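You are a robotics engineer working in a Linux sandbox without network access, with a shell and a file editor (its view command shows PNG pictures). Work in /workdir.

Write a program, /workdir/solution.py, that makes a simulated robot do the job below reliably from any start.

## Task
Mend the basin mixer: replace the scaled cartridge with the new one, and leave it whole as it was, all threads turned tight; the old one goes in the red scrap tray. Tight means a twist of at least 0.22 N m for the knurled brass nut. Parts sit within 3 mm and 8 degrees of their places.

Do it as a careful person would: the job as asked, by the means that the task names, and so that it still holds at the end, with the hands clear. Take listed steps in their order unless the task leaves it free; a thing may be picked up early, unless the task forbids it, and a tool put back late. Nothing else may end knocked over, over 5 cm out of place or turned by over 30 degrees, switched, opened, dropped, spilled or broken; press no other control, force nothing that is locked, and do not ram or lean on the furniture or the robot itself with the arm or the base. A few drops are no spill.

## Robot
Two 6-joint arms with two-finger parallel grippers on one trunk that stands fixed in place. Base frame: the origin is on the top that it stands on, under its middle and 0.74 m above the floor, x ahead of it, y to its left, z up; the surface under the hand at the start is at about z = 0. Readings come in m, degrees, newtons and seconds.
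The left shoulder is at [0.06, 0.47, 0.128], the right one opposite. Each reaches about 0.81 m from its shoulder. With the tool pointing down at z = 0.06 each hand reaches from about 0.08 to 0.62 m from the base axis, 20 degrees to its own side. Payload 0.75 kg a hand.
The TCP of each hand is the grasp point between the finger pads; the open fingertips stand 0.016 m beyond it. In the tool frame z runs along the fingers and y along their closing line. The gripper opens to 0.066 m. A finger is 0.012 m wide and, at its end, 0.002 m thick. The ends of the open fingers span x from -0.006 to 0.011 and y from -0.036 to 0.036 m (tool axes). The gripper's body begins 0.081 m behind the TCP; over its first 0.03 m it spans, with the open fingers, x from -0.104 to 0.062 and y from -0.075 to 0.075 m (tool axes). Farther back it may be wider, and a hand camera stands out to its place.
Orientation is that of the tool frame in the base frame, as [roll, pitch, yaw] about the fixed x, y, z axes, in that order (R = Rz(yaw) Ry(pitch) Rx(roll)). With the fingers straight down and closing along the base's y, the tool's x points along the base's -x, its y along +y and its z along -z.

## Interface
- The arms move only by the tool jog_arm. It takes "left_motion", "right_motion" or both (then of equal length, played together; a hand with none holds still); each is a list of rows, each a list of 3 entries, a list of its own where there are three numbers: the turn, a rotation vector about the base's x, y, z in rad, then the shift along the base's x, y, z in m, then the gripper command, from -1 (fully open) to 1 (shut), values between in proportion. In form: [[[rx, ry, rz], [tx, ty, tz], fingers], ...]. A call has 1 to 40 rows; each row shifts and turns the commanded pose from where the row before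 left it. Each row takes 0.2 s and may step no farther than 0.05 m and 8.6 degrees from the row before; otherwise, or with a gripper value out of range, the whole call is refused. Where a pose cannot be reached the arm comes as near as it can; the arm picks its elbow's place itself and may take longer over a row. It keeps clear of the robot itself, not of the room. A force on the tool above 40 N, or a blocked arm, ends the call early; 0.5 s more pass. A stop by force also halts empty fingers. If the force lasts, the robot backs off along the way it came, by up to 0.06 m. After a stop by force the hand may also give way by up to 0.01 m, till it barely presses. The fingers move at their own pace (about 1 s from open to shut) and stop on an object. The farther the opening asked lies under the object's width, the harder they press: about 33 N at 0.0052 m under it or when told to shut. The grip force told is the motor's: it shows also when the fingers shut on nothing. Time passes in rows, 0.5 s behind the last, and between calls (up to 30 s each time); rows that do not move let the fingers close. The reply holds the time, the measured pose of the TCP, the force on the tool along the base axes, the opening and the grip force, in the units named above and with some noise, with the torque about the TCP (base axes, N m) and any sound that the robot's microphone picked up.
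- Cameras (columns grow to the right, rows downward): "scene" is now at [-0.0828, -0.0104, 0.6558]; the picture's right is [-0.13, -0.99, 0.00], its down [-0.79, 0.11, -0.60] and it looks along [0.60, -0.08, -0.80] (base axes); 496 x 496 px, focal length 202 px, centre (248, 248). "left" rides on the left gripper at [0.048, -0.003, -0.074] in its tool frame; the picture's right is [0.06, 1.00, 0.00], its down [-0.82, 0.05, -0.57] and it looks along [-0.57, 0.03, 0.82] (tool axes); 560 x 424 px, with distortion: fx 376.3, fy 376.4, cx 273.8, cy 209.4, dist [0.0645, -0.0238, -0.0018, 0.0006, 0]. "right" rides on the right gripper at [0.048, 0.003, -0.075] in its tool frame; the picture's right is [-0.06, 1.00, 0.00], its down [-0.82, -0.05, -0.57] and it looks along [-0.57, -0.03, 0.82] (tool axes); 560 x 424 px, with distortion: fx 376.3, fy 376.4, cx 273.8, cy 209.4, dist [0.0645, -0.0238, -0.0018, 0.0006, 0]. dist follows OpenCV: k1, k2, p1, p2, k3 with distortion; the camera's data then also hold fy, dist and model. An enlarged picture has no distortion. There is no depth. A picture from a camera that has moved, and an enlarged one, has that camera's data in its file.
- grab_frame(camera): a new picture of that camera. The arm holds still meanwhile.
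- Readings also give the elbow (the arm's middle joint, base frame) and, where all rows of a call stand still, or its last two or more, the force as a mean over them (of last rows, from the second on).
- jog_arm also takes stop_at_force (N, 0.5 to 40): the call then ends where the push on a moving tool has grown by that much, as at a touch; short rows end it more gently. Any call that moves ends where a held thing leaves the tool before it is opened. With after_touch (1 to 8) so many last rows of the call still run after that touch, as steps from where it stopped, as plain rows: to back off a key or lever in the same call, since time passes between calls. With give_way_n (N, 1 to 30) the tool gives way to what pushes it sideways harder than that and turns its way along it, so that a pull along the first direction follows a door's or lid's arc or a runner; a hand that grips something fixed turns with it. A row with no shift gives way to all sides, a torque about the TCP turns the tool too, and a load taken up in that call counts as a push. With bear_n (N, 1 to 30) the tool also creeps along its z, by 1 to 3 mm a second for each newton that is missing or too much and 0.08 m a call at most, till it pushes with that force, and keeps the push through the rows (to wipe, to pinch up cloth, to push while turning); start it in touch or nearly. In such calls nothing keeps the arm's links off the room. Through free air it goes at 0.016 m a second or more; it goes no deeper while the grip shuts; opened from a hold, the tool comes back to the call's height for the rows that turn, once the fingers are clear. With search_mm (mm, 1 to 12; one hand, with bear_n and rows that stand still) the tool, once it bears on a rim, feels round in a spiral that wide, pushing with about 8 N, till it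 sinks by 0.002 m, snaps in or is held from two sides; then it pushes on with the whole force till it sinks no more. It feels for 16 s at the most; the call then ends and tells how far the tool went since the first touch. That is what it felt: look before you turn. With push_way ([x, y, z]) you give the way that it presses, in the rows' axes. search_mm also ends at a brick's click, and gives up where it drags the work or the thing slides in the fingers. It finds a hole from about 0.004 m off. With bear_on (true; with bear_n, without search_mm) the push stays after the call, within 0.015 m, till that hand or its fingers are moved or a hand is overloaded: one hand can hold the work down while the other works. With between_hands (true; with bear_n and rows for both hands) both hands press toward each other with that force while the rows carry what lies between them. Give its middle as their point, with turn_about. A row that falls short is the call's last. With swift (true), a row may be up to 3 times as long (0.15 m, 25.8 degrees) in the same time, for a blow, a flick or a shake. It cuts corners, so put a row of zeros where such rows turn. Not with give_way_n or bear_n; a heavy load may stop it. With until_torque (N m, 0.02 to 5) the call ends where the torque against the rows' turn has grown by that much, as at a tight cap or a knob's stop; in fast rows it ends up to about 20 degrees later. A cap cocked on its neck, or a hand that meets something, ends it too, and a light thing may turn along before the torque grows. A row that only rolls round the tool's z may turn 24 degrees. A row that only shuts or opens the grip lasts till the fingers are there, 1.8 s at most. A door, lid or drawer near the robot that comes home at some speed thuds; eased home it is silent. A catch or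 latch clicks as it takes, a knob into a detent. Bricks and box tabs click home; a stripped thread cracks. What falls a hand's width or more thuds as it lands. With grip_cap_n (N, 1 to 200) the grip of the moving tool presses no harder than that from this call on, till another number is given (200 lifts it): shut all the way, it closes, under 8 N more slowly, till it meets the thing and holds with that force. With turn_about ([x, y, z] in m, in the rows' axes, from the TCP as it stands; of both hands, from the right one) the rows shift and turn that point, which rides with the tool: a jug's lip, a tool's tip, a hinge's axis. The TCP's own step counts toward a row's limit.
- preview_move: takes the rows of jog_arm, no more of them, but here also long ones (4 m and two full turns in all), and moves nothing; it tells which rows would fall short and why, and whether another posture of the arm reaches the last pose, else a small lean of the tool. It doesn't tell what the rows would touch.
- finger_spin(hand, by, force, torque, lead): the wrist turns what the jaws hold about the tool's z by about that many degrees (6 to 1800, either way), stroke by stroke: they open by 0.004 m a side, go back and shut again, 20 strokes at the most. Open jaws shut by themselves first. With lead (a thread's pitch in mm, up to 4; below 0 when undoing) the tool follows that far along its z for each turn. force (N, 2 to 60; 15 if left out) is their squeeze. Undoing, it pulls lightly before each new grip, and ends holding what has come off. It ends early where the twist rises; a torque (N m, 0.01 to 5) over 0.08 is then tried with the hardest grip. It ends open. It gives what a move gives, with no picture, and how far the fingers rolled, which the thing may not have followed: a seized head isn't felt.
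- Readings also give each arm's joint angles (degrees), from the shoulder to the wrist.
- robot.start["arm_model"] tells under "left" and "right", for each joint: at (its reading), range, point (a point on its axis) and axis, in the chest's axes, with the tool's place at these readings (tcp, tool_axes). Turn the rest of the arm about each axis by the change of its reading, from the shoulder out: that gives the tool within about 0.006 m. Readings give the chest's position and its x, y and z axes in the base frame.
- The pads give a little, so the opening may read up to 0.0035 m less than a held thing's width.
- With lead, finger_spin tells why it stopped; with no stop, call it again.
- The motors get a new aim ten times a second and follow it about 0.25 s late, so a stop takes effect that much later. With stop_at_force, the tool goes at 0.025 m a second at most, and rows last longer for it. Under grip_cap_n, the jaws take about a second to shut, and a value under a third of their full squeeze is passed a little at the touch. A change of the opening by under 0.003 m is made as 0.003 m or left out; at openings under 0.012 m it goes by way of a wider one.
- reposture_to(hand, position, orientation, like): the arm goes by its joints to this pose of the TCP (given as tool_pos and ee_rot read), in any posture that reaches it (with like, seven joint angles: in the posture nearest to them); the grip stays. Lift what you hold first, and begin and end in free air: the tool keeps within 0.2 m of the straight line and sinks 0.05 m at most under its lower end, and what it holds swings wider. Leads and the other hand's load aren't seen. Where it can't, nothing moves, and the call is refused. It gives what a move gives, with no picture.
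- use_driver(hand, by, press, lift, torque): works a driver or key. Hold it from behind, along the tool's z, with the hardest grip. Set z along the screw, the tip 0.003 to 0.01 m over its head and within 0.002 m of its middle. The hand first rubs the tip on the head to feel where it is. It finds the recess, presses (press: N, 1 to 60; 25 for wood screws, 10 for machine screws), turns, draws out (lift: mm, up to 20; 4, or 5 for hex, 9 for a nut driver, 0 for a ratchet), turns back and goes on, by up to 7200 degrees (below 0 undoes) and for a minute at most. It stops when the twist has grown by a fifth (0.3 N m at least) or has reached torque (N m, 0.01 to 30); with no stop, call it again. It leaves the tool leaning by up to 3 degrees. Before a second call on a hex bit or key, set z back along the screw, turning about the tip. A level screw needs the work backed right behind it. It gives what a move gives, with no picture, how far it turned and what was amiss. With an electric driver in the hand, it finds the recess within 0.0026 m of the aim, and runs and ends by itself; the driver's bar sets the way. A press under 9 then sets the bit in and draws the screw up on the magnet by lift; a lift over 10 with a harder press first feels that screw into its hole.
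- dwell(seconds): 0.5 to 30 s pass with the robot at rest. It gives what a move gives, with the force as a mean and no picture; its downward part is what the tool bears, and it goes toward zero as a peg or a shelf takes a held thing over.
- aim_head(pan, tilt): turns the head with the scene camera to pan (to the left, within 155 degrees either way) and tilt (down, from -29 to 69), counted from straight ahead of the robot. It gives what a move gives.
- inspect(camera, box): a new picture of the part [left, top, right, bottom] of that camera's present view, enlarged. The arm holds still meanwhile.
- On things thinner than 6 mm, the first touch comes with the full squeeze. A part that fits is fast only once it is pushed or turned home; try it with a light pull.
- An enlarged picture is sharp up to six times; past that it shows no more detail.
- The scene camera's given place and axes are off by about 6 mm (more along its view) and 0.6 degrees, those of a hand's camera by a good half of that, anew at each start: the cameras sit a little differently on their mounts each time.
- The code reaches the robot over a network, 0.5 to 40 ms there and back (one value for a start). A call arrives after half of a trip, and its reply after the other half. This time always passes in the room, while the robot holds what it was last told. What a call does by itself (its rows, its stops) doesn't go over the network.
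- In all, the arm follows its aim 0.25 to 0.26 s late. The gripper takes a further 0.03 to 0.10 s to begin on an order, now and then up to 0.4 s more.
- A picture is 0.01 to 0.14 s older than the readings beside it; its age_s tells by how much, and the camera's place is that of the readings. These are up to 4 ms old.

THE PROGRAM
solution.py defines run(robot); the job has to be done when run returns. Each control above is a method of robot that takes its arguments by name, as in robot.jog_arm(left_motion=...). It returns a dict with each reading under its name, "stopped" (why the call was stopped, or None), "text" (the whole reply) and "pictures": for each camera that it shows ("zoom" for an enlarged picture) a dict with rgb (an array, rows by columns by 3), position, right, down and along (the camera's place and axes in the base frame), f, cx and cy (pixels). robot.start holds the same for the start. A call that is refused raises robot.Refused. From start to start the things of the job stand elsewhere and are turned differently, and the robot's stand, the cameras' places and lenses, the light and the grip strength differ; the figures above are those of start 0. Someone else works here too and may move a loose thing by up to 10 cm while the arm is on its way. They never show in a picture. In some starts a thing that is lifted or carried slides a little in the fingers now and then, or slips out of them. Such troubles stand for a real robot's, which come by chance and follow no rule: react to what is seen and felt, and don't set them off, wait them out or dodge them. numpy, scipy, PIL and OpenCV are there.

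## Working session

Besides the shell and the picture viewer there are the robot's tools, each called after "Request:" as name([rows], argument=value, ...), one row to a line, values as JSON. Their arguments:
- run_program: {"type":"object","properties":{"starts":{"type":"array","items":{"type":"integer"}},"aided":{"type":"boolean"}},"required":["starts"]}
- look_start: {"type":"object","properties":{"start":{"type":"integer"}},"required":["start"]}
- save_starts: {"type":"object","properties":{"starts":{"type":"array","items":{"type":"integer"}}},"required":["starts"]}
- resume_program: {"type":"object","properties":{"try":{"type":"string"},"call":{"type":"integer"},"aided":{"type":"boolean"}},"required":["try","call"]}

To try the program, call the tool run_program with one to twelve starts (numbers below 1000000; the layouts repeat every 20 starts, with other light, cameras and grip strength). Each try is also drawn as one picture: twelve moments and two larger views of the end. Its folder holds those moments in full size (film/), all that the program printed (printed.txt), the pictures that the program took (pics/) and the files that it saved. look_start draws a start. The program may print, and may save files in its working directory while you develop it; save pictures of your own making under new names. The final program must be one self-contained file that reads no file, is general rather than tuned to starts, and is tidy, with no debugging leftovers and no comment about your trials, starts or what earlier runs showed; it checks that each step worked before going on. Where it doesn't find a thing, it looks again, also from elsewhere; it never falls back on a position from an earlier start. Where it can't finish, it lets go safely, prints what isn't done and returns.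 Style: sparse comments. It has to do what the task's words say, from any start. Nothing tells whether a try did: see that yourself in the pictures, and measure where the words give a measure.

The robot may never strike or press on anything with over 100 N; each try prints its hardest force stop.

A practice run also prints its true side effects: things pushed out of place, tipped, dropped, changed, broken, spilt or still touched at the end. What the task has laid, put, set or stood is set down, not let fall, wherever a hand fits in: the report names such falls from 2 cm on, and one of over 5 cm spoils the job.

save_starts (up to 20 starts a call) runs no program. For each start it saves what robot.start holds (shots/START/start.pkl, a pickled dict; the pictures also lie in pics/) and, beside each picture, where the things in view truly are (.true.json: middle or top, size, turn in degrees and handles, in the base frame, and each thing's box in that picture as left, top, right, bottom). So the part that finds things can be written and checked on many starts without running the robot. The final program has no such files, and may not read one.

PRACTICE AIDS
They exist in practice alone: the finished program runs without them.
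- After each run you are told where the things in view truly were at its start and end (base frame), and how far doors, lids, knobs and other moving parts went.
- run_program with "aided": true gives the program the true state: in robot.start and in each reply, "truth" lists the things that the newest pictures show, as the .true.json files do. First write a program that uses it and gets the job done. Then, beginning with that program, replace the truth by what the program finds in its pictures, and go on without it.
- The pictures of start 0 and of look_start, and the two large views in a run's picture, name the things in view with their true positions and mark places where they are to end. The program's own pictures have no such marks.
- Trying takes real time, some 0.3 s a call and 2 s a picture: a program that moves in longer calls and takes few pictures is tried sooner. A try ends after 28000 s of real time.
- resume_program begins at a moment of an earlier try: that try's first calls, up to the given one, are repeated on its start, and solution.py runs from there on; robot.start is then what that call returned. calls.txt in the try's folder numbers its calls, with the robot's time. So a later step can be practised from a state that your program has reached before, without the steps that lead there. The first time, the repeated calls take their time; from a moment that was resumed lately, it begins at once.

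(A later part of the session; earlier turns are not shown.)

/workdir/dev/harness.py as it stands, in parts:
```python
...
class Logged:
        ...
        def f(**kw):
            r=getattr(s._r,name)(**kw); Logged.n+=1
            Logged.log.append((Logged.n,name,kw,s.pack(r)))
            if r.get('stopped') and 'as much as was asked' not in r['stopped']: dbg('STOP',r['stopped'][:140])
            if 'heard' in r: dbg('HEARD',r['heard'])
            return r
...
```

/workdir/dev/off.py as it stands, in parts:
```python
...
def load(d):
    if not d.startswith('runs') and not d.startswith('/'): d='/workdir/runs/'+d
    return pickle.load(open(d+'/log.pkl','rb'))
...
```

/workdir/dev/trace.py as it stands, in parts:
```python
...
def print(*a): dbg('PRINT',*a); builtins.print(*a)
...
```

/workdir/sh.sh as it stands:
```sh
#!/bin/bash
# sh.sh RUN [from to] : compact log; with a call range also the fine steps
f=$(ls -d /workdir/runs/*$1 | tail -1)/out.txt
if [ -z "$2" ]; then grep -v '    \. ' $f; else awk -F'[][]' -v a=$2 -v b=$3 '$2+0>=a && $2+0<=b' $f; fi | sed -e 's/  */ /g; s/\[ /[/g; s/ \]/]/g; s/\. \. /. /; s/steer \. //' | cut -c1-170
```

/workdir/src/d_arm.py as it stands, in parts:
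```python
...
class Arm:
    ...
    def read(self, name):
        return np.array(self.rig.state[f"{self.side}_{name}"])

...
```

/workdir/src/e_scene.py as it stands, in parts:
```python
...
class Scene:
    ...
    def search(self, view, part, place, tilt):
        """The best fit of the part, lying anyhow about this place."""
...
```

View /tmp/m.png

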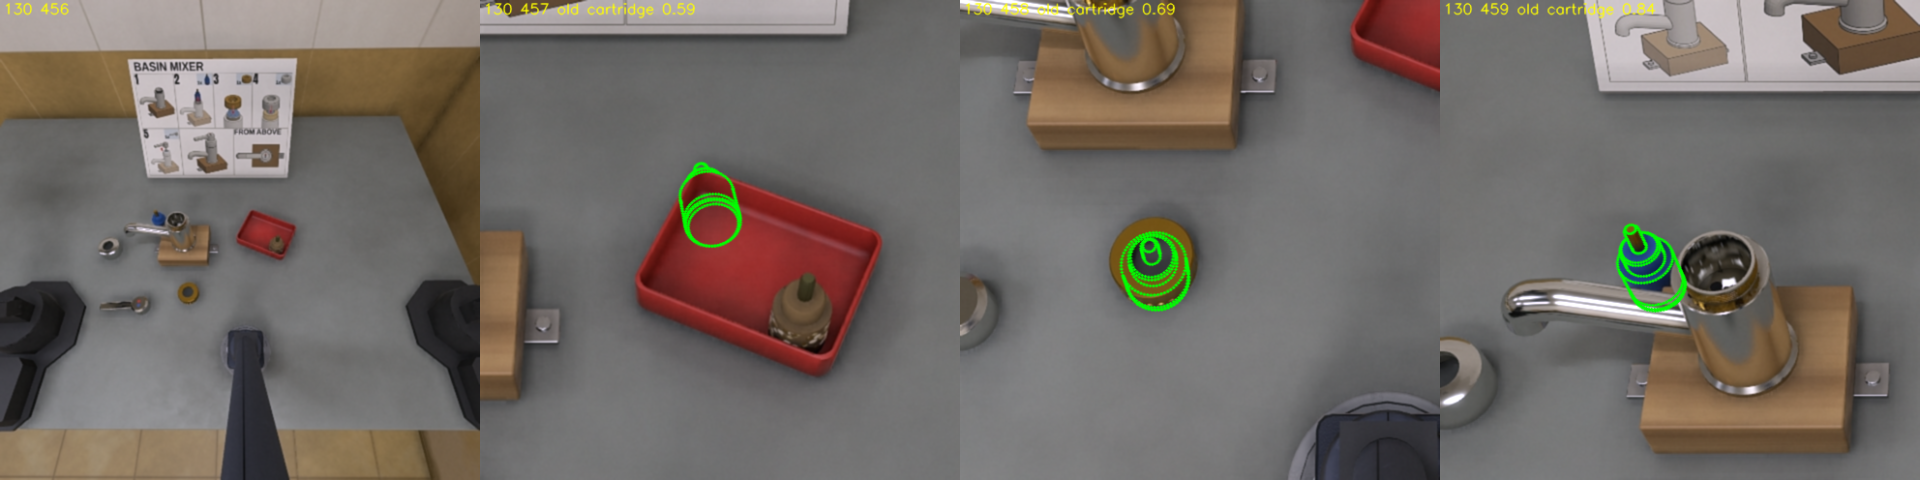

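```bash
cd /workdir && f(){ echo "=== $1"; ./sh.sh 020_start$1 | awk -F'[][]' -v a=$2 -v b=$3 '$2+0>=a && $2+0<=b' | grep -vE "settle|relax|back_off|let_go"; }; f 127 74 112; f 127 186 245 | grep -v advance
```

```text
=== 127
[74] HEARD pop
[79] advance left=-2.2 limit=32 F=[-1.2 1.6 -2.8] Tz=-0.02 w=36.1 pad=[306.5 104.2 193.2] tilt=1.3 load=[306.5 104.6 186.2] lean 0.8 yaw -0.0 
[79] lift F=[-1.2 1.6 -2.8] Tz=-0.02 w=36.1 pad=[306.5 104.2 193.2] tilt=1.3 load=[306.5 104.6 186.2] lean 0.8 yaw -0.0 
[80] STOP stopped in row 7 (left hand): the held thing left the tool; the commanded pose is now the measured one
[80] HEARD thud
[80] ! travel Retry it slipped out of the fingers
[80] PRINT The lever: it slipped out of the fingers; trying again.
[83] travel F=[-0.7 0. -2.9] Tz=0.01 w=66.0 pad=[276.6 468.9 288.2] tilt=0.3 
[85] search [121. 209. 0.] q=0.93 [133.1 196.2 25.] lean 176.7 yaw -165.1 TRUE c=[125.2 228.5 13.] foot=-0.003 tilt=178 yaw=-77.0 cpu 9.3
[85] find lever [133.1 196.2 25.] lean 176.7 yaw -165.1 TRUE c=[125.2 228.5 13.] foot=-0.003 tilt=178 yaw=-77.0 cpu 9.4
[85] > repeat =========== lay_aside cover
[85] > reach_for left cover at [306.3 105.7 124.] lean 0.0 yaw 0.1 pitch 0 q=[-56. 28. 72. -0. 80. 64.]
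[86] travel F=[-1.8 3.3 -1.4] Tz=-0.01 w=66.0 pad=[307.8 110.1 173.1] tilt=0.4 
[88] examine q=0.92 [306.1 105.3 123.8] lean 0.7 yaw 0.1 TRUE c=[306.3 105.7 138.] foot=0.124 tilt=0 yaw=-90.0 
[100] advance left=0.2 limit=9 F=[0.4 -0.4 1.6] Tz=0.01 w=66.0 pad=[306. 106. 132.5] tilt=0.3 
[101] close_on F=[-1.1 2.9 1.] Tz=-0.02 w=51.9 pad=[305.7 105.9 130.5] tilt=0.5 load=[305.6 105.6 123.8] lean 0.7 yaw 0.1 
[112] advance left=0.1 limit=32 F=[-1.7 0.7 -2.2] Tz=-0.01 w=51.9 pad=[305.9 105.7 190.6] tilt=1.3 load=[305.7 105.5 183.9] lean 1.2 yaw 0.5 
[112] lift F=[-1.7 0.7 -2.2] Tz=-0.01 w=51.9 pad=[305.9 105.7 190.6] tilt=1.3 load=[305.7 105.5 183.9] lean 1.2 yaw 0.5 
=== 127
[192] STOP stopped in row 2 (left hand): the held thing left the tool; the commanded pose is now the measured one
[192] ! steer Retry it slipped out of the fingers
[192] ! lift Retry it slipped out of the fingers
[192] PRINT The nut: it slipped out of the fingers; trying again.
[196] travel F=[0.8 -1. -0.9] Tz=0.03 w=65.9 pad=[277.2 469.6 287.8] tilt=0.9 
[198] search [306. 106. 140.] q=0.97 [305.9 105.3 130.9] lean 0.4 yaw 0.0 TRUE c=[306.3 105.7 139.] foot=0.13 tilt=0 yaw=20.0 
[198] find nut [305.9 105.3 130.9] lean 0.4 yaw 0.0 TRUE c=[306.3 105.7 139.] foot=0.13 tilt=0 yaw=20.0 
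[198] > reach_for left nut at [305.9 105.3 130.9] lean 0.4 yaw 0.0 pitch 0 q=[-56. 28. 71. -0. 80. -71.]
[199] travel F=[0.2 -0.7 1.3] Tz=0.01 w=65.9 pad=[306.8 105.8 174.] tilt=0.6 
[201] examine q=1.00 [306.3 105.8 130.4] lean 0.5 yaw 0.0 TRUE c=[306.3 105.7 139.] foot=0.13 tilt=0 yaw=20.0 
[210] close_on F=[1.8 -1.9 4.9] Tz=0.01 w=46.6 pad=[306. 105.2 136.2] tilt=0.8 load=[306.5 105.3 130.4] lean 0.5 yaw 0.0 
[220] close_on F=[-3. 4.8 0.9] Tz=-0.01 w=46.9 pad=[308.8 104.5 137.7] tilt=1.9 load=[306.3 105.7 130.4] lean 0.5 yaw 0.0 
[221] STOP stopped in row 7 (left hand): the held thing left the tool; the commanded pose is now the measured one
[221] ! roll Retry it slipped out of the fingers
[221] PRINT The nut: it slipped out of the fingers; trying again.
[224] travel F=[0.3 0.3 -2.7] Tz=0.04 w=65.5 pad=[277.8 467.3 288.2] tilt=0.4 
[226] search [306. 106. 140.] q=0.99 [305.8 105.4 130.9] lean 0.4 yaw 0.0 TRUE c=[306.3 105.7 139.] foot=0.13 tilt=0 yaw=-11.0 
[226] find nut [305.8 105.4 130.9] lean 0.4 yaw 0.0 TRUE c=[306.3 105.7 139.] foot=0.13 tilt=0 yaw=-11.0 
[226] > reach_for left nut at [305.8 105.4 130.9] lean 0.4 yaw 0.0 pitch 0 q=[-56. 28. 71. -0. 80. -71.]
[227] travel F=[0.4 -0.4 0.8] Tz=-0.05 w=65.5 pad=[305.3 107.5 176.1] tilt=0.7 
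[229] examine q=1.00 [306.3 105.8 130.4] lean 0.4 yaw 0.0 TRUE c=[306.3 105.7 139.] foot=0.13 tilt=0 yaw=-11.0 
[238] close_on F=[1.1 -2.2 9.4] Tz=-0.01 w=46.8 pad=[305.2 105.3 138.3] tilt=0.6 load=[306.3 105.6 130.4] lean 0.4 yaw 0.0 
[245] close_on F=[-3. 3.3 0.] Tz=0.0 w=46.4 pad=[308.4 104.4 138.3] tilt=1.7 load=[306.1 105.6 130.4] lean 0.4 yaw 0.0 
```

```bash
cd /workdir && f(){ echo "=== $1"; ./sh.sh 020_start$1 | awk -F'[][]' -v a=$2 -v b=$3 '$2+0>=a && $2+0<=b' | grep -vE "settle|relax|back_off|let_go|advance"; }; f 127 615 630; f 124 518 570; f 125 526 545; f 129 620 640
```

```text
=== 127
[620] lift F=[0.5 -0.7 -4.5] Tz=0.0 w=23.6 pad=[278.7 -62. 55.2] tilt=0.5 load=[278.5 -62. 13.] lean 0.6 yaw 0.3 
[621] STOP stopped in row 5 (right hand): the held thing left the tool; the commanded pose is now the measured one
[621] ! travel Retry it slipped out of the fingers
[621] PRINT The old cartridge: it slipped out of the fingers; trying again.
[624] travel F=[0.7 -0.7 -2.3] Tz=-0.02 w=66.0 pad=[276.7 -467.8 286.2] tilt=0.2 
[626] search [309. -73. 0.] q=0.92 [307.1 -71.2 1.5] lean 0.3 yaw 0.0 TRUE c=[308.5 -70.3 35.] foot=0.0 tilt=0 yaw=-82.0 
[626] find old cartridge [307.1 -71.2 1.5] lean 0.3 yaw 0.0 TRUE c=[308.5 -70.3 35.] foot=0.0 tilt=0 yaw=-82.0 
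[626] > reach_for right old cartridge at [307.1 -71.2 1.5] lean 0.3 yaw 0.0 pitch 0 q=[58. 39. 72. -0. 69. -2.]
[627] travel F=[-2.8 -4.7 -0.9] Tz=0.0 w=41.0 pad=[307.4 -76.3 97.9] tilt=0.4 
[629] examine q=0.94 [308.1 -69.7 0.] lean 0.2 yaw -0.0 TRUE c=[308.5 -70.3 35.] foot=0.0 tilt=0 yaw=-82.0 
=== 124
[523] lift F=[-0.7 -0.2 -3.7] Tz=-0.02 w=23.6 pad=[218.5 -62.2 54.4] tilt=1.6 load=[218.2 -62.4 11.4] lean 1.3 yaw -0.1 
[524] STOP stopped in row 6 (right hand): the held thing left the tool; the commanded pose is now the measured one
[524] ! travel Retry it slipped out of the fingers
[524] PRINT The old cartridge: it slipped out of the fingers; trying again.
[527] travel F=[-1.9 0. -2.7] Tz=0.01 w=66.1 pad=[275.1 -468. 288.9] tilt=0.2 
[529] search [200. -96. 0.] q=0.87 [231.4 -93.1 19.3] lean 89.7 yaw 91.6 TRUE c=[197.6 -88.9 18.] foot=-0.005 tilt=90 yaw=-97.0 cpu 4.2
[529] find old cartridge [231.4 -93.1 19.3] lean 89.7 yaw 91.6 TRUE c=[197.6 -88.9 18.] foot=-0.005 tilt=90 yaw=-97.0 cpu 4.3
[529] > reach_for left old cartridge at [231.4 -93.1 19.3] lean 89.7 yaw 91.6 pitch 50 q=[-89. 61. 48. 42. 73. 85.]
[531] travel F=[1.2 8.1 0.2] Tz=-0.11 w=51.5 pad=[174.4 -85.2 65.1] tilt=39.5 
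[533] examine q=0.89 [232.2 -92.8 18.] lean 90.0 yaw 82.7 TRUE c=[197.6 -88.9 18.] foot=-0.005 tilt=90 yaw=-97.0 
[558] close_on F=[-0.3 4.5 1.2] Tz=0.01 w=33.7 pad=[210.8 -90.7 14.3] tilt=39.9 load=[232.2 -93.2 18.] lean 90.0 yaw 82.7 
[566] lift F=[0.7 -1.6 -3.7] Tz=-0.1 w=33.7 pad=[210.7 -90.5 26.7] tilt=39.7 load=[232. -93.2 30.3] lean 89.8 yaw 86.5 
[568] travel F=[-2.3 8.6 -0.5] Tz=0.02 w=33.7 pad=[299.5 -198.9 75.3] tilt=49.2 load=[297.6 -195.4 53.9] lean 1.1 yaw -60.4 
[570] tray None
[570] PRINT The old cartridge: the tray has moved; trying again.
=== 125
[531] lift F=[0.7 0.2 -3.4] Tz=0.0 w=23.5 pad=[460.2 -209.5 52.9] tilt=0.9 load=[459.8 -209.8 11.] lean 0.8 yaw -0.1 
[532] STOP stopped in row 7 (right hand): the held thing left the tool; the commanded pose is now the measured one
[532] ! travel Retry it slipped out of the fingers
[532] PRINT The old cartridge: it slipped out of the fingers; trying again.
[535] travel F=[0.9 0.6 -1.7] Tz=-0.01 w=65.9 pad=[278.9 -469.3 288.6] tilt=0.2 
[537] search [471. -170. 0.] q=0.88 [468.8 -169. 0.9] lean 0.5 yaw 0.0 TRUE c=[468.7 -168.9 35.] foot=0.0 tilt=0 yaw=-105.0 cpu 4.3
[537] find old cartridge [468.8 -169. 0.9] lean 0.5 yaw 0.0 TRUE c=[468.7 -168.9 35.] foot=0.0 tilt=0 yaw=-105.0 cpu 4.4
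[537] > reach_for right old cartridge at [468.8 -169. 0.9] lean 0.5 yaw 0.0 pitch 0 q=[36. 47. 59. 0. 74. -9.]
[538] travel F=[-5.4 -4. -1.1] Tz=0.01 w=40.9 pad=[467.5 -171. 95.7] tilt=0.8 
[540] examine q=0.95 [468. -167.6 -2.1] lean 0.1 yaw -0.0 TRUE c=[468.7 -168.9 35.] foot=0.0 tilt=0 yaw=-105.0 
=== 129
[620] close_on F=[0.8 0.1 6.1] Tz=0.01 w=23.5 pad=[188.1 -181.9 40.8] tilt=0.8 load=[188.4 -181.3 -0.4] lean 0.0 yaw 0.0 
[626] lift F=[0.1 -0.3 -2.7] Tz=-0.01 w=23.5 pad=[187.9 -180.4 53.8] tilt=0.5 load=[188.3 -179.8 12.6] lean 0.2 yaw -0.2 
[627] STOP stopped in row 7 (right hand): the held thing left the tool; the commanded pose is now the measured one
[627] ! travel Retry it slipped out of the fingers
[627] PRINT The old cartridge: it slipped out of the fingers; trying again.
[630] travel F=[-2.1 -0.5 -2.5] Tz=-0.01 w=66.0 pad=[275.5 -470. 288.4] tilt=0.6 
[632] search [221. -143. 0.] q=0.88 [249.8 -137.6 20.1] lean 90.7 yaw 3.0 TRUE c=[217.6 -146. 18.] foot=-0.007 tilt=90 yaw=-75.0 cpu 4.5
[632] find old cartridge [249.8 -137.6 20.1] lean 90.7 yaw 3.0 TRUE c=[217.6 -146. 18.] foot=-0.007 tilt=90 yaw=-75.0 cpu 4.6
[632] > reach_for right old cartridge at [249.8 -137.6 20.1] lean 90.7 yaw 3.0 pitch 50 q=[83. 20. 122. -66. 41. -60.]
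[634] travel F=[0.7 -2.4 1.9] Tz=-0.11 w=51.0 pad=[196.3 -156.3 62.7] tilt=40.6 
[636] examine q=0.90 [252.5 -140.6 17.2] lean 90.5 yaw -9.2 TRUE c=[217.6 -146. 18.] foot=-0.007 tilt=90 yaw=-75.0 
```

```bash
cd /workdir
cat > dev/stat.py <<'E'
# stat.py RUNPREFIX : per-run force and accuracy statistics
import sys,glob,re,pickle,numpy as np
for d in sorted(glob.glob(f'/workdir/runs/{sys.argv[1]}*')):
    try: L=open(d+'/out.txt').read().split('\n')
    except OSError: continue
    ph=None; F={}; Q=[]; tq=[]; calls={}; n0=0; pr=[]; ins={}
    for l in L:
        m=re.match(r'\[(\d+)\]',l)
        if not m: continue
        n=int(m[1])
        if '=====' in l: w=l.split('= ')[1].split(); ph=w[0][0]+'.'+w[1][:3]; F.setdefault(ph,[])
        m=re.search(r'F=\[\s*(\S+)\s+(\S+)\s+(\S+)\s*\]',l)
        if m and ph: F[ph].append(float(m[3]))
        m=re.search(r'(examine|feel) q=(\S+)',l)
        if m: Q.append((float(m[2]),n,m[1][0]))
        m=re.search(r'\] tighten (\S+)',l)
        if m: tq.append(m[1])
        if 'PRINT' in l and 'mended' not in l: pr.append(f'{n}:'+l.split('PRINT ')[1].replace('The ','').replace('; trying again.','')[:60])
        if '> press' in l: pr.append(f'{n}:press')
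    g=lambda k,f: f'{f(F[k]):.0f}' if F.get(k) else '-'
    print(d.split('start')[-1],'calls',n,'pull',g('l.lev',min),g('l.nut',min),g('s.old',min),'push',g('f.new',max),g('f.nut',max),g('f.cov',max),g('f.lev',max),'T',*tq,'minq',*[f'{q}{k}@{n}' for q,n,k in sorted(Q)[:2]],'|',*[p for p in pr if 'tray has' not in p or len(sys.argv)<3][:7])
E
python3 dev/stat.py 020 x; python3 - <<'E'
import pickle,glob
for d in sorted(glob.glob('/workdir/runs/020*')):
    L=pickle.load(open(d+'/log.pkl','rb'))
    print(d[-3:],max(r.get('left_grasp_force',0) for *_,r in L),max(r.get('right_grasp_force',0) for *_,r in L),end='; ')
E
```

```text
121 calls 1018 pull -10 -4 -17 push - - - - T minq 0.84f@260 0.87f@594 | 990:Stopped: too many mishaps with the old cartridge. Not done: 
122 calls 904 pull -15 -4 -20 push 14 9 9 23 T 0.42 minq 0.86f@311 0.87f@363 |
123 calls 605 pull -8 -4 -15 push 10 10 9 20 T 0.44 minq 0.86e@497 0.89e@134 |
124 calls 952 pull -9 -4 -12 push - - - - T minq 0.88f@253 0.89e@533 | 524:old cartridge: it slipped out of the fingers 773:old cartridge: the fingers missed it 923:Stopped: too many mishaps with the old cartridge. Not done: 
125 calls 1026 pull -12 -3 -20 push - - - - T minq 0.86f@423 0.86f@480 | 532:old cartridge: it slipped out of the fingers 998:Stopped: too many mishaps with the old cartridge. Not done: 
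126 calls 1043 pull -11 -3 -18 push - - - - T minq 0.86f@425 0.88f@250 | 1010:Stopped: too many mishaps with the old cartridge. Not done: 
127 calls 1084 pull -12 -4 -20 push - - - - T minq 0.87f@751 0.88f@513 | 80:lever: it slipped out of the fingers 192:nut: it slipped out of the fingers 221:nut: it slipped out of the fingers 621:old cartridge: it slipped out of the fingers 643:old cartridge: the fingers missed it 1053:Stopped: too many mishaps with the old cartridge. Not done: 
128 calls 630 pull -14 -4 -13 push 13 11 13 22 T 0.46 minq 0.87e@217 0.87f@259 |
129 calls 988 pull -10 -4 -20 push - - - - T minq 0.83f@241 0.85e@214 | 627:old cartridge: it slipped out of the fingers 961:Stopped: too many mishaps with the old cartridge. Not done: 
130 calls 461 pull -10 -9 -17 push - - - - T minq 0.88f@385 0.9f@326 | 460:Stopped: the old cartridge is out of reach. Not done: put th
131 calls 944 pull -10 -4 -17 push 15 11 12 18 T 0.50 minq 0.88f@340 0.88e@849 | 548:old cartridge: the fingers missed it
134 calls 955 pull -21 -4 -11 push - - - - T minq 0.84f@110 0.87f@283 | 931:Stopped: too many mishaps with the old cartridge. Not done: 
121 30.6 30.8; 122 30.9 30.9; 123 29.0 28.5; 124 33.6 33.9; 125 32.5 33.0; 126 34.0 0.3; 127 33.5 33.9; 128 33.9 33.5; 129 33.9 34.0; 130 34.0 33.8; 131 34.0 33.8; 134 33.6 33.9; 
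```

```bash
cd /workdir && ./sh.sh 020_start134 54 82; ./sh.sh 020_start122 868 904 | grep -v "miss=" ; ./sh.sh 020_start122 888 899 | grep "miss="
```

```text
[55] examine q=0.95 [319.7 11.2 152.8] lean 0.4 yaw 0.0 TRUE c=[319.6 45.8 167.] foot=0.153 tilt=0 yaw=-90.0 
[56] settle F=[4.4 -10.6 3.5] Tz=-0.01 w=54.0 pad=[319.4 11.4 176.3] tilt=1.7 
[57] miss=[0.3 -0.1 -0.] step=4.6 at=[319.6 10.9 172.4] F=[5.3 -9.9 2.8] w=54.0 
[58] miss=[0.2 0.3 -0.] step=4.6 at=[319.5 10.6 167.9] F=[4.9 -10.9 2.5] w=54.0 
[59] miss=[0.2 0.5 -0.] step=3.9 at=[319.1 11.8 163.7] F=[4.4 -10.5 2.9] w=54.0 
[60] miss=[0.5 -0.4 -0.] step=1.5 at=[319.2 11.7 163.7] F=[3.3 -6. 1.] w=54.0 
[61] miss=[0.4 -0.3 -0.] step=1.5 at=[320.2 11.1 161.6] F=[4.8 -9.3 2.5] w=54.0 
[61] advance left=0.4 limit=9 F=[4.8 -9.3 2.5] Tz=-0.02 w=54.0 pad=[320.2 11.1 161.6] tilt=1.4 
[62] close_on F=[3. -5. -0.3] Tz=0.05 w=36.0 pad=[319.7 11.8 161.] tilt=1.6 load=[319.5 11.3 152.8] lean 0.4 yaw 0.0 
[63] miss=[0. 0. 0.] step=8.0 at=[319.4 11.4 152.9] F=[-4.3 9.1 -21.2] w=36.0 
[64] HEARD pop
[64] miss=[0. -0. 0.] step=7.9 at=[319.6 11.2 173.1] F=[-0.8 3.2 -3.6] w=36.0 
[65] miss=[-0. 0. 0.] step=8.0 at=[319.2 12. 189.2] F=[-3.5 7.7 -3.7] w=36.0 
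[65] advance left=-5.2 limit=32 F=[-3.5 7.7 -3.7] Tz=-0.05 w=36.0 pad=[319.3 12.8 197.5] tilt=0.1 load=[319.2 12. 189.2] lean 1.7 yaw 0.0 
[65] lift F=[-3.5 7.7 -3.7] Tz=-0.05 w=36.0 pad=[319.3 12.8 197.5] tilt=0.1 load=[319.2 12. 189.2] lean 1.7 yaw 0.0 
[66] travel F=[0.7 -0.7 0.9] Tz=-0.02 w=36.0 pad=[221.8 161. 36.9] tilt=1.2 load=[221.7 160.4 28.7] lean 0.5 yaw 0.1 
[66] > set_down [220. 160. 0.] lean 0.0 yaw 0.1
[68] feel q=0.89 hold=[0.3 -0. 21.8] [221.2 159.1 26.9] lean 2.5 yaw -0.5 TRUE c=[221.3 195.5 41.] foot=0.027 tilt=1 yaw=-90.0 
[70] miss=[2. -2.4 0.] step=0.0 at=[219.5 160.1 20.9] F=[-0.4 1.4 -0.6] w=36.0 
[70] settle F=[-0.4 1.4 -0.6] Tz=0.01 w=36.0 pad=[220.1 161.5 15.8] tilt=3.7 load=[219.5 160.1 5.9] lean 0.1 yaw 0.3 
[71] miss=[0.4 -0. 0.] step=1.2 at=[220.1 158.8 20.8] F=[-0.6 1.1 1.3] w=36.0 
[72] miss=[-0. 0.8 0.] step=1.2 at=[220.7 158.7 20.] F=[0.4 0.4 0.4] w=36.0 
[73] miss=[-0.5 0.9 0.] step=1.2 at=[220.9 158.6 18.5] F=[-0.2 0.4 -0.3] w=36.0 
[73] advance left=-0.5 limit=10 F=[-0.2 0.4 -0.3] Tz=0.0 w=36.0 pad=[221.5 160.1 13.3] tilt=3.4 load=[221. 158.6 3.5] lean 0.5 yaw 0.1 
[74] miss=[-0.6 0.9 0.] step=1.2 at=[220.7 159.2 18.] F=[0.5 -0.6 0.1] w=36.0 
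[75] miss=[-0.5 0.6 0.] step=1.4 at=[220.1 159.6 16.8] F=[-0.2 1.1 0.4] w=36.0 
[76] miss=[-0. 0.3 0.] step=2.0 at=[219.3 159.8 15.2] F=[-0.1 0.1 0.4] w=36.0 
[77] miss=[0.5 0.1 0.] step=1.6 at=[219.6 159.8 14.1] F=[-0.7 0.5 4.6] w=36.0 
[77] advance left=7.1 limit=4.5 F=[-0.7 0.5 4.6] Tz=0.0 w=36.0 pad=[220.2 161.3 9.] tilt=4.1 load=[219.6 159.9 -0.9] lean 0.5 yaw 0.1 
[78] relax F=[0.6 0.6 -0.5] Tz=0.01 w=36.0 pad=[220. 161.9 9.] tilt=4.2 
[80] back_off F=[0.4 -0.4 -3.2] Tz=0.04 w=52.2 pad=[218.9 162.7 36.5] tilt=5.7 
[82] examine q=0.99 [219.5 161.6 -0.3] lean 0.5 yaw 0.3 TRUE c=[218.3 196.5 14.] foot=0.0 tilt=0 yaw=-89.0 
[82] > repeat =========== lay_aside cover
[82] > reach_for left cover at [319.7 11.8 124.] lean 0.0 yaw 0.1 pitch 0 q=[-61. 49. 39. -0. 93. 29.]
[869] advance left=0.3 limit=32 F=[0.1 -0.5 -4.1] Tz=-0.02 w=36.0 pad=[190.4 163.1 18.5] tilt=0.4 load=[190.2 162.2 11.9] lean 0.3 yaw -1.2 
[869] lift F=[0.1 -0.5 -4.1] Tz=-0.02 w=36.0 pad=[190.4 163.1 18.5] tilt=0.4 load=[190.2 162.2 11.9] lean 0.3 yaw -1.2 
[870] travel F=[-3.3 6.5 -4.] Tz=0.01 w=36.0 pad=[295. 54. 199.5] tilt=0.5 load=[294.7 53. 192.9] lean 0.5 yaw 0.3 
[870] > insert [297.2 52.3 153.] lean 0.0 yaw -0.1
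[872] feel q=0.98 hold=[1.5 -0.1 18.9] [294.8 52.9 193.] lean 1.0 yaw 0.5 TRUE c=[294.2 87.3 207.] foot=0.193 tilt=1 yaw=-89.0 
[874] settle F=[-0.3 -0.6 0.] Tz=0.0 w=36.0 pad=[298. 53. 189.1] tilt=0.5 load=[297.6 52.2 182.2] lean 0.7 yaw -0.4 
[877] advance left=-0.8 limit=8 F=[3. -5.2 0.5] Tz=-0.02 w=36.0 pad=[297.4 53.7 184.1] tilt=0.8 load=[297.1 52.9 177.2] lean 1.1 yaw -0.4 
[887] advance left=4.9 limit=6 F=[2.1 -4.9 7.1] Tz=0.04 w=36.0 pad=[297.9 52.9 160.8] tilt=0.4 load=[297.6 52. 153.9] lean 0.8 yaw -0.4 
[898] HEARD snap
[898] advance left=1.8 limit=<function Hand.push_home.<locals>.<lambda> at 0x7f3dcc292c00> F=[-0.3 0.8 23.3] Tz=0.02 w=36.1 pad=[297.4 53. 159.] tilt=2.0 load=[297.1 51.9
[898] push_home True 
[899] relax F=[-0.9 -0.7 1.1] Tz=0.06 w=36.0 pad=[297.4 53. 158.8] tilt=1.2 
[901] back_off F=[-3.6 6.6 -2.8] Tz=0.02 w=52.0 pad=[295.4 56.4 192.7] tilt=0.2 
[903] examine q=0.97 [297.3 52. 152.5] lean 0.4 yaw -0.4 TRUE c=[297.2 86.3 167.] foot=0.153 tilt=0 yaw=-90.0 
[904] travel F=[0.1 -0.8 -3.7] Tz=-0.02 w=52.0 pad=[277. 468.4 285.4] tilt=0.5 
[904] PRINT The mixer is mended.
[904] cpu 43.1 wall 737
[888] miss=[0. 0. 0.] step=2.5 at=[297.9 53. 160.7] F=[3.7 -5.1 8.7] w=36.0 
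[889] miss=[0. -0. 0.] step=2.5 at=[297.9 52.9 160.6] F=[1.6 -4. 9.5] w=36.0 
[890] miss=[0. -0. 0.] step=2.4 at=[297.8 52.9 160.6] F=[1.9 -4.4 11.7] w=36.0 
[891] miss=[0. -0. 0.] step=2.3 at=[297.8 52.8 160.5] F=[2.5 -3.5 12.1] w=36.0 
[892] miss=[0. 0. 0.] step=2.3 at=[297.9 52.9 160.4] F=[2.2 -3.6 15.8] w=36.0 
[893] miss=[0. -0. 0.] step=2.1 at=[297.8 52.9 160.3] F=[0.9 -1.4 15.9] w=36.0 
[894] miss=[0. 0. 0.] step=2.0 at=[297.8 52.8 160.3] F=[0.7 -1.7 17.1] w=36.0 
[895] miss=[0. 0. 0.] step=2.0 at=[297.8 52.8 160.2] F=[-0.3 -0.2 18.8] w=36.0 
[896] miss=[0. 0. 0.] step=1.9 at=[297.8 52.7 160.2] F=[-0.3 0.7 18.1] w=36.0 
[897] miss=[0. 0. 0.] step=1.9 at=[297.8 52.6 159.9] F=[0. 0.3 20.2] w=36.0 
[898] miss=[0. 0. 0.] step=1.7 at=[297.4 53. 159.] F=[-0.3 0.8 23.3] w=36.1 
```

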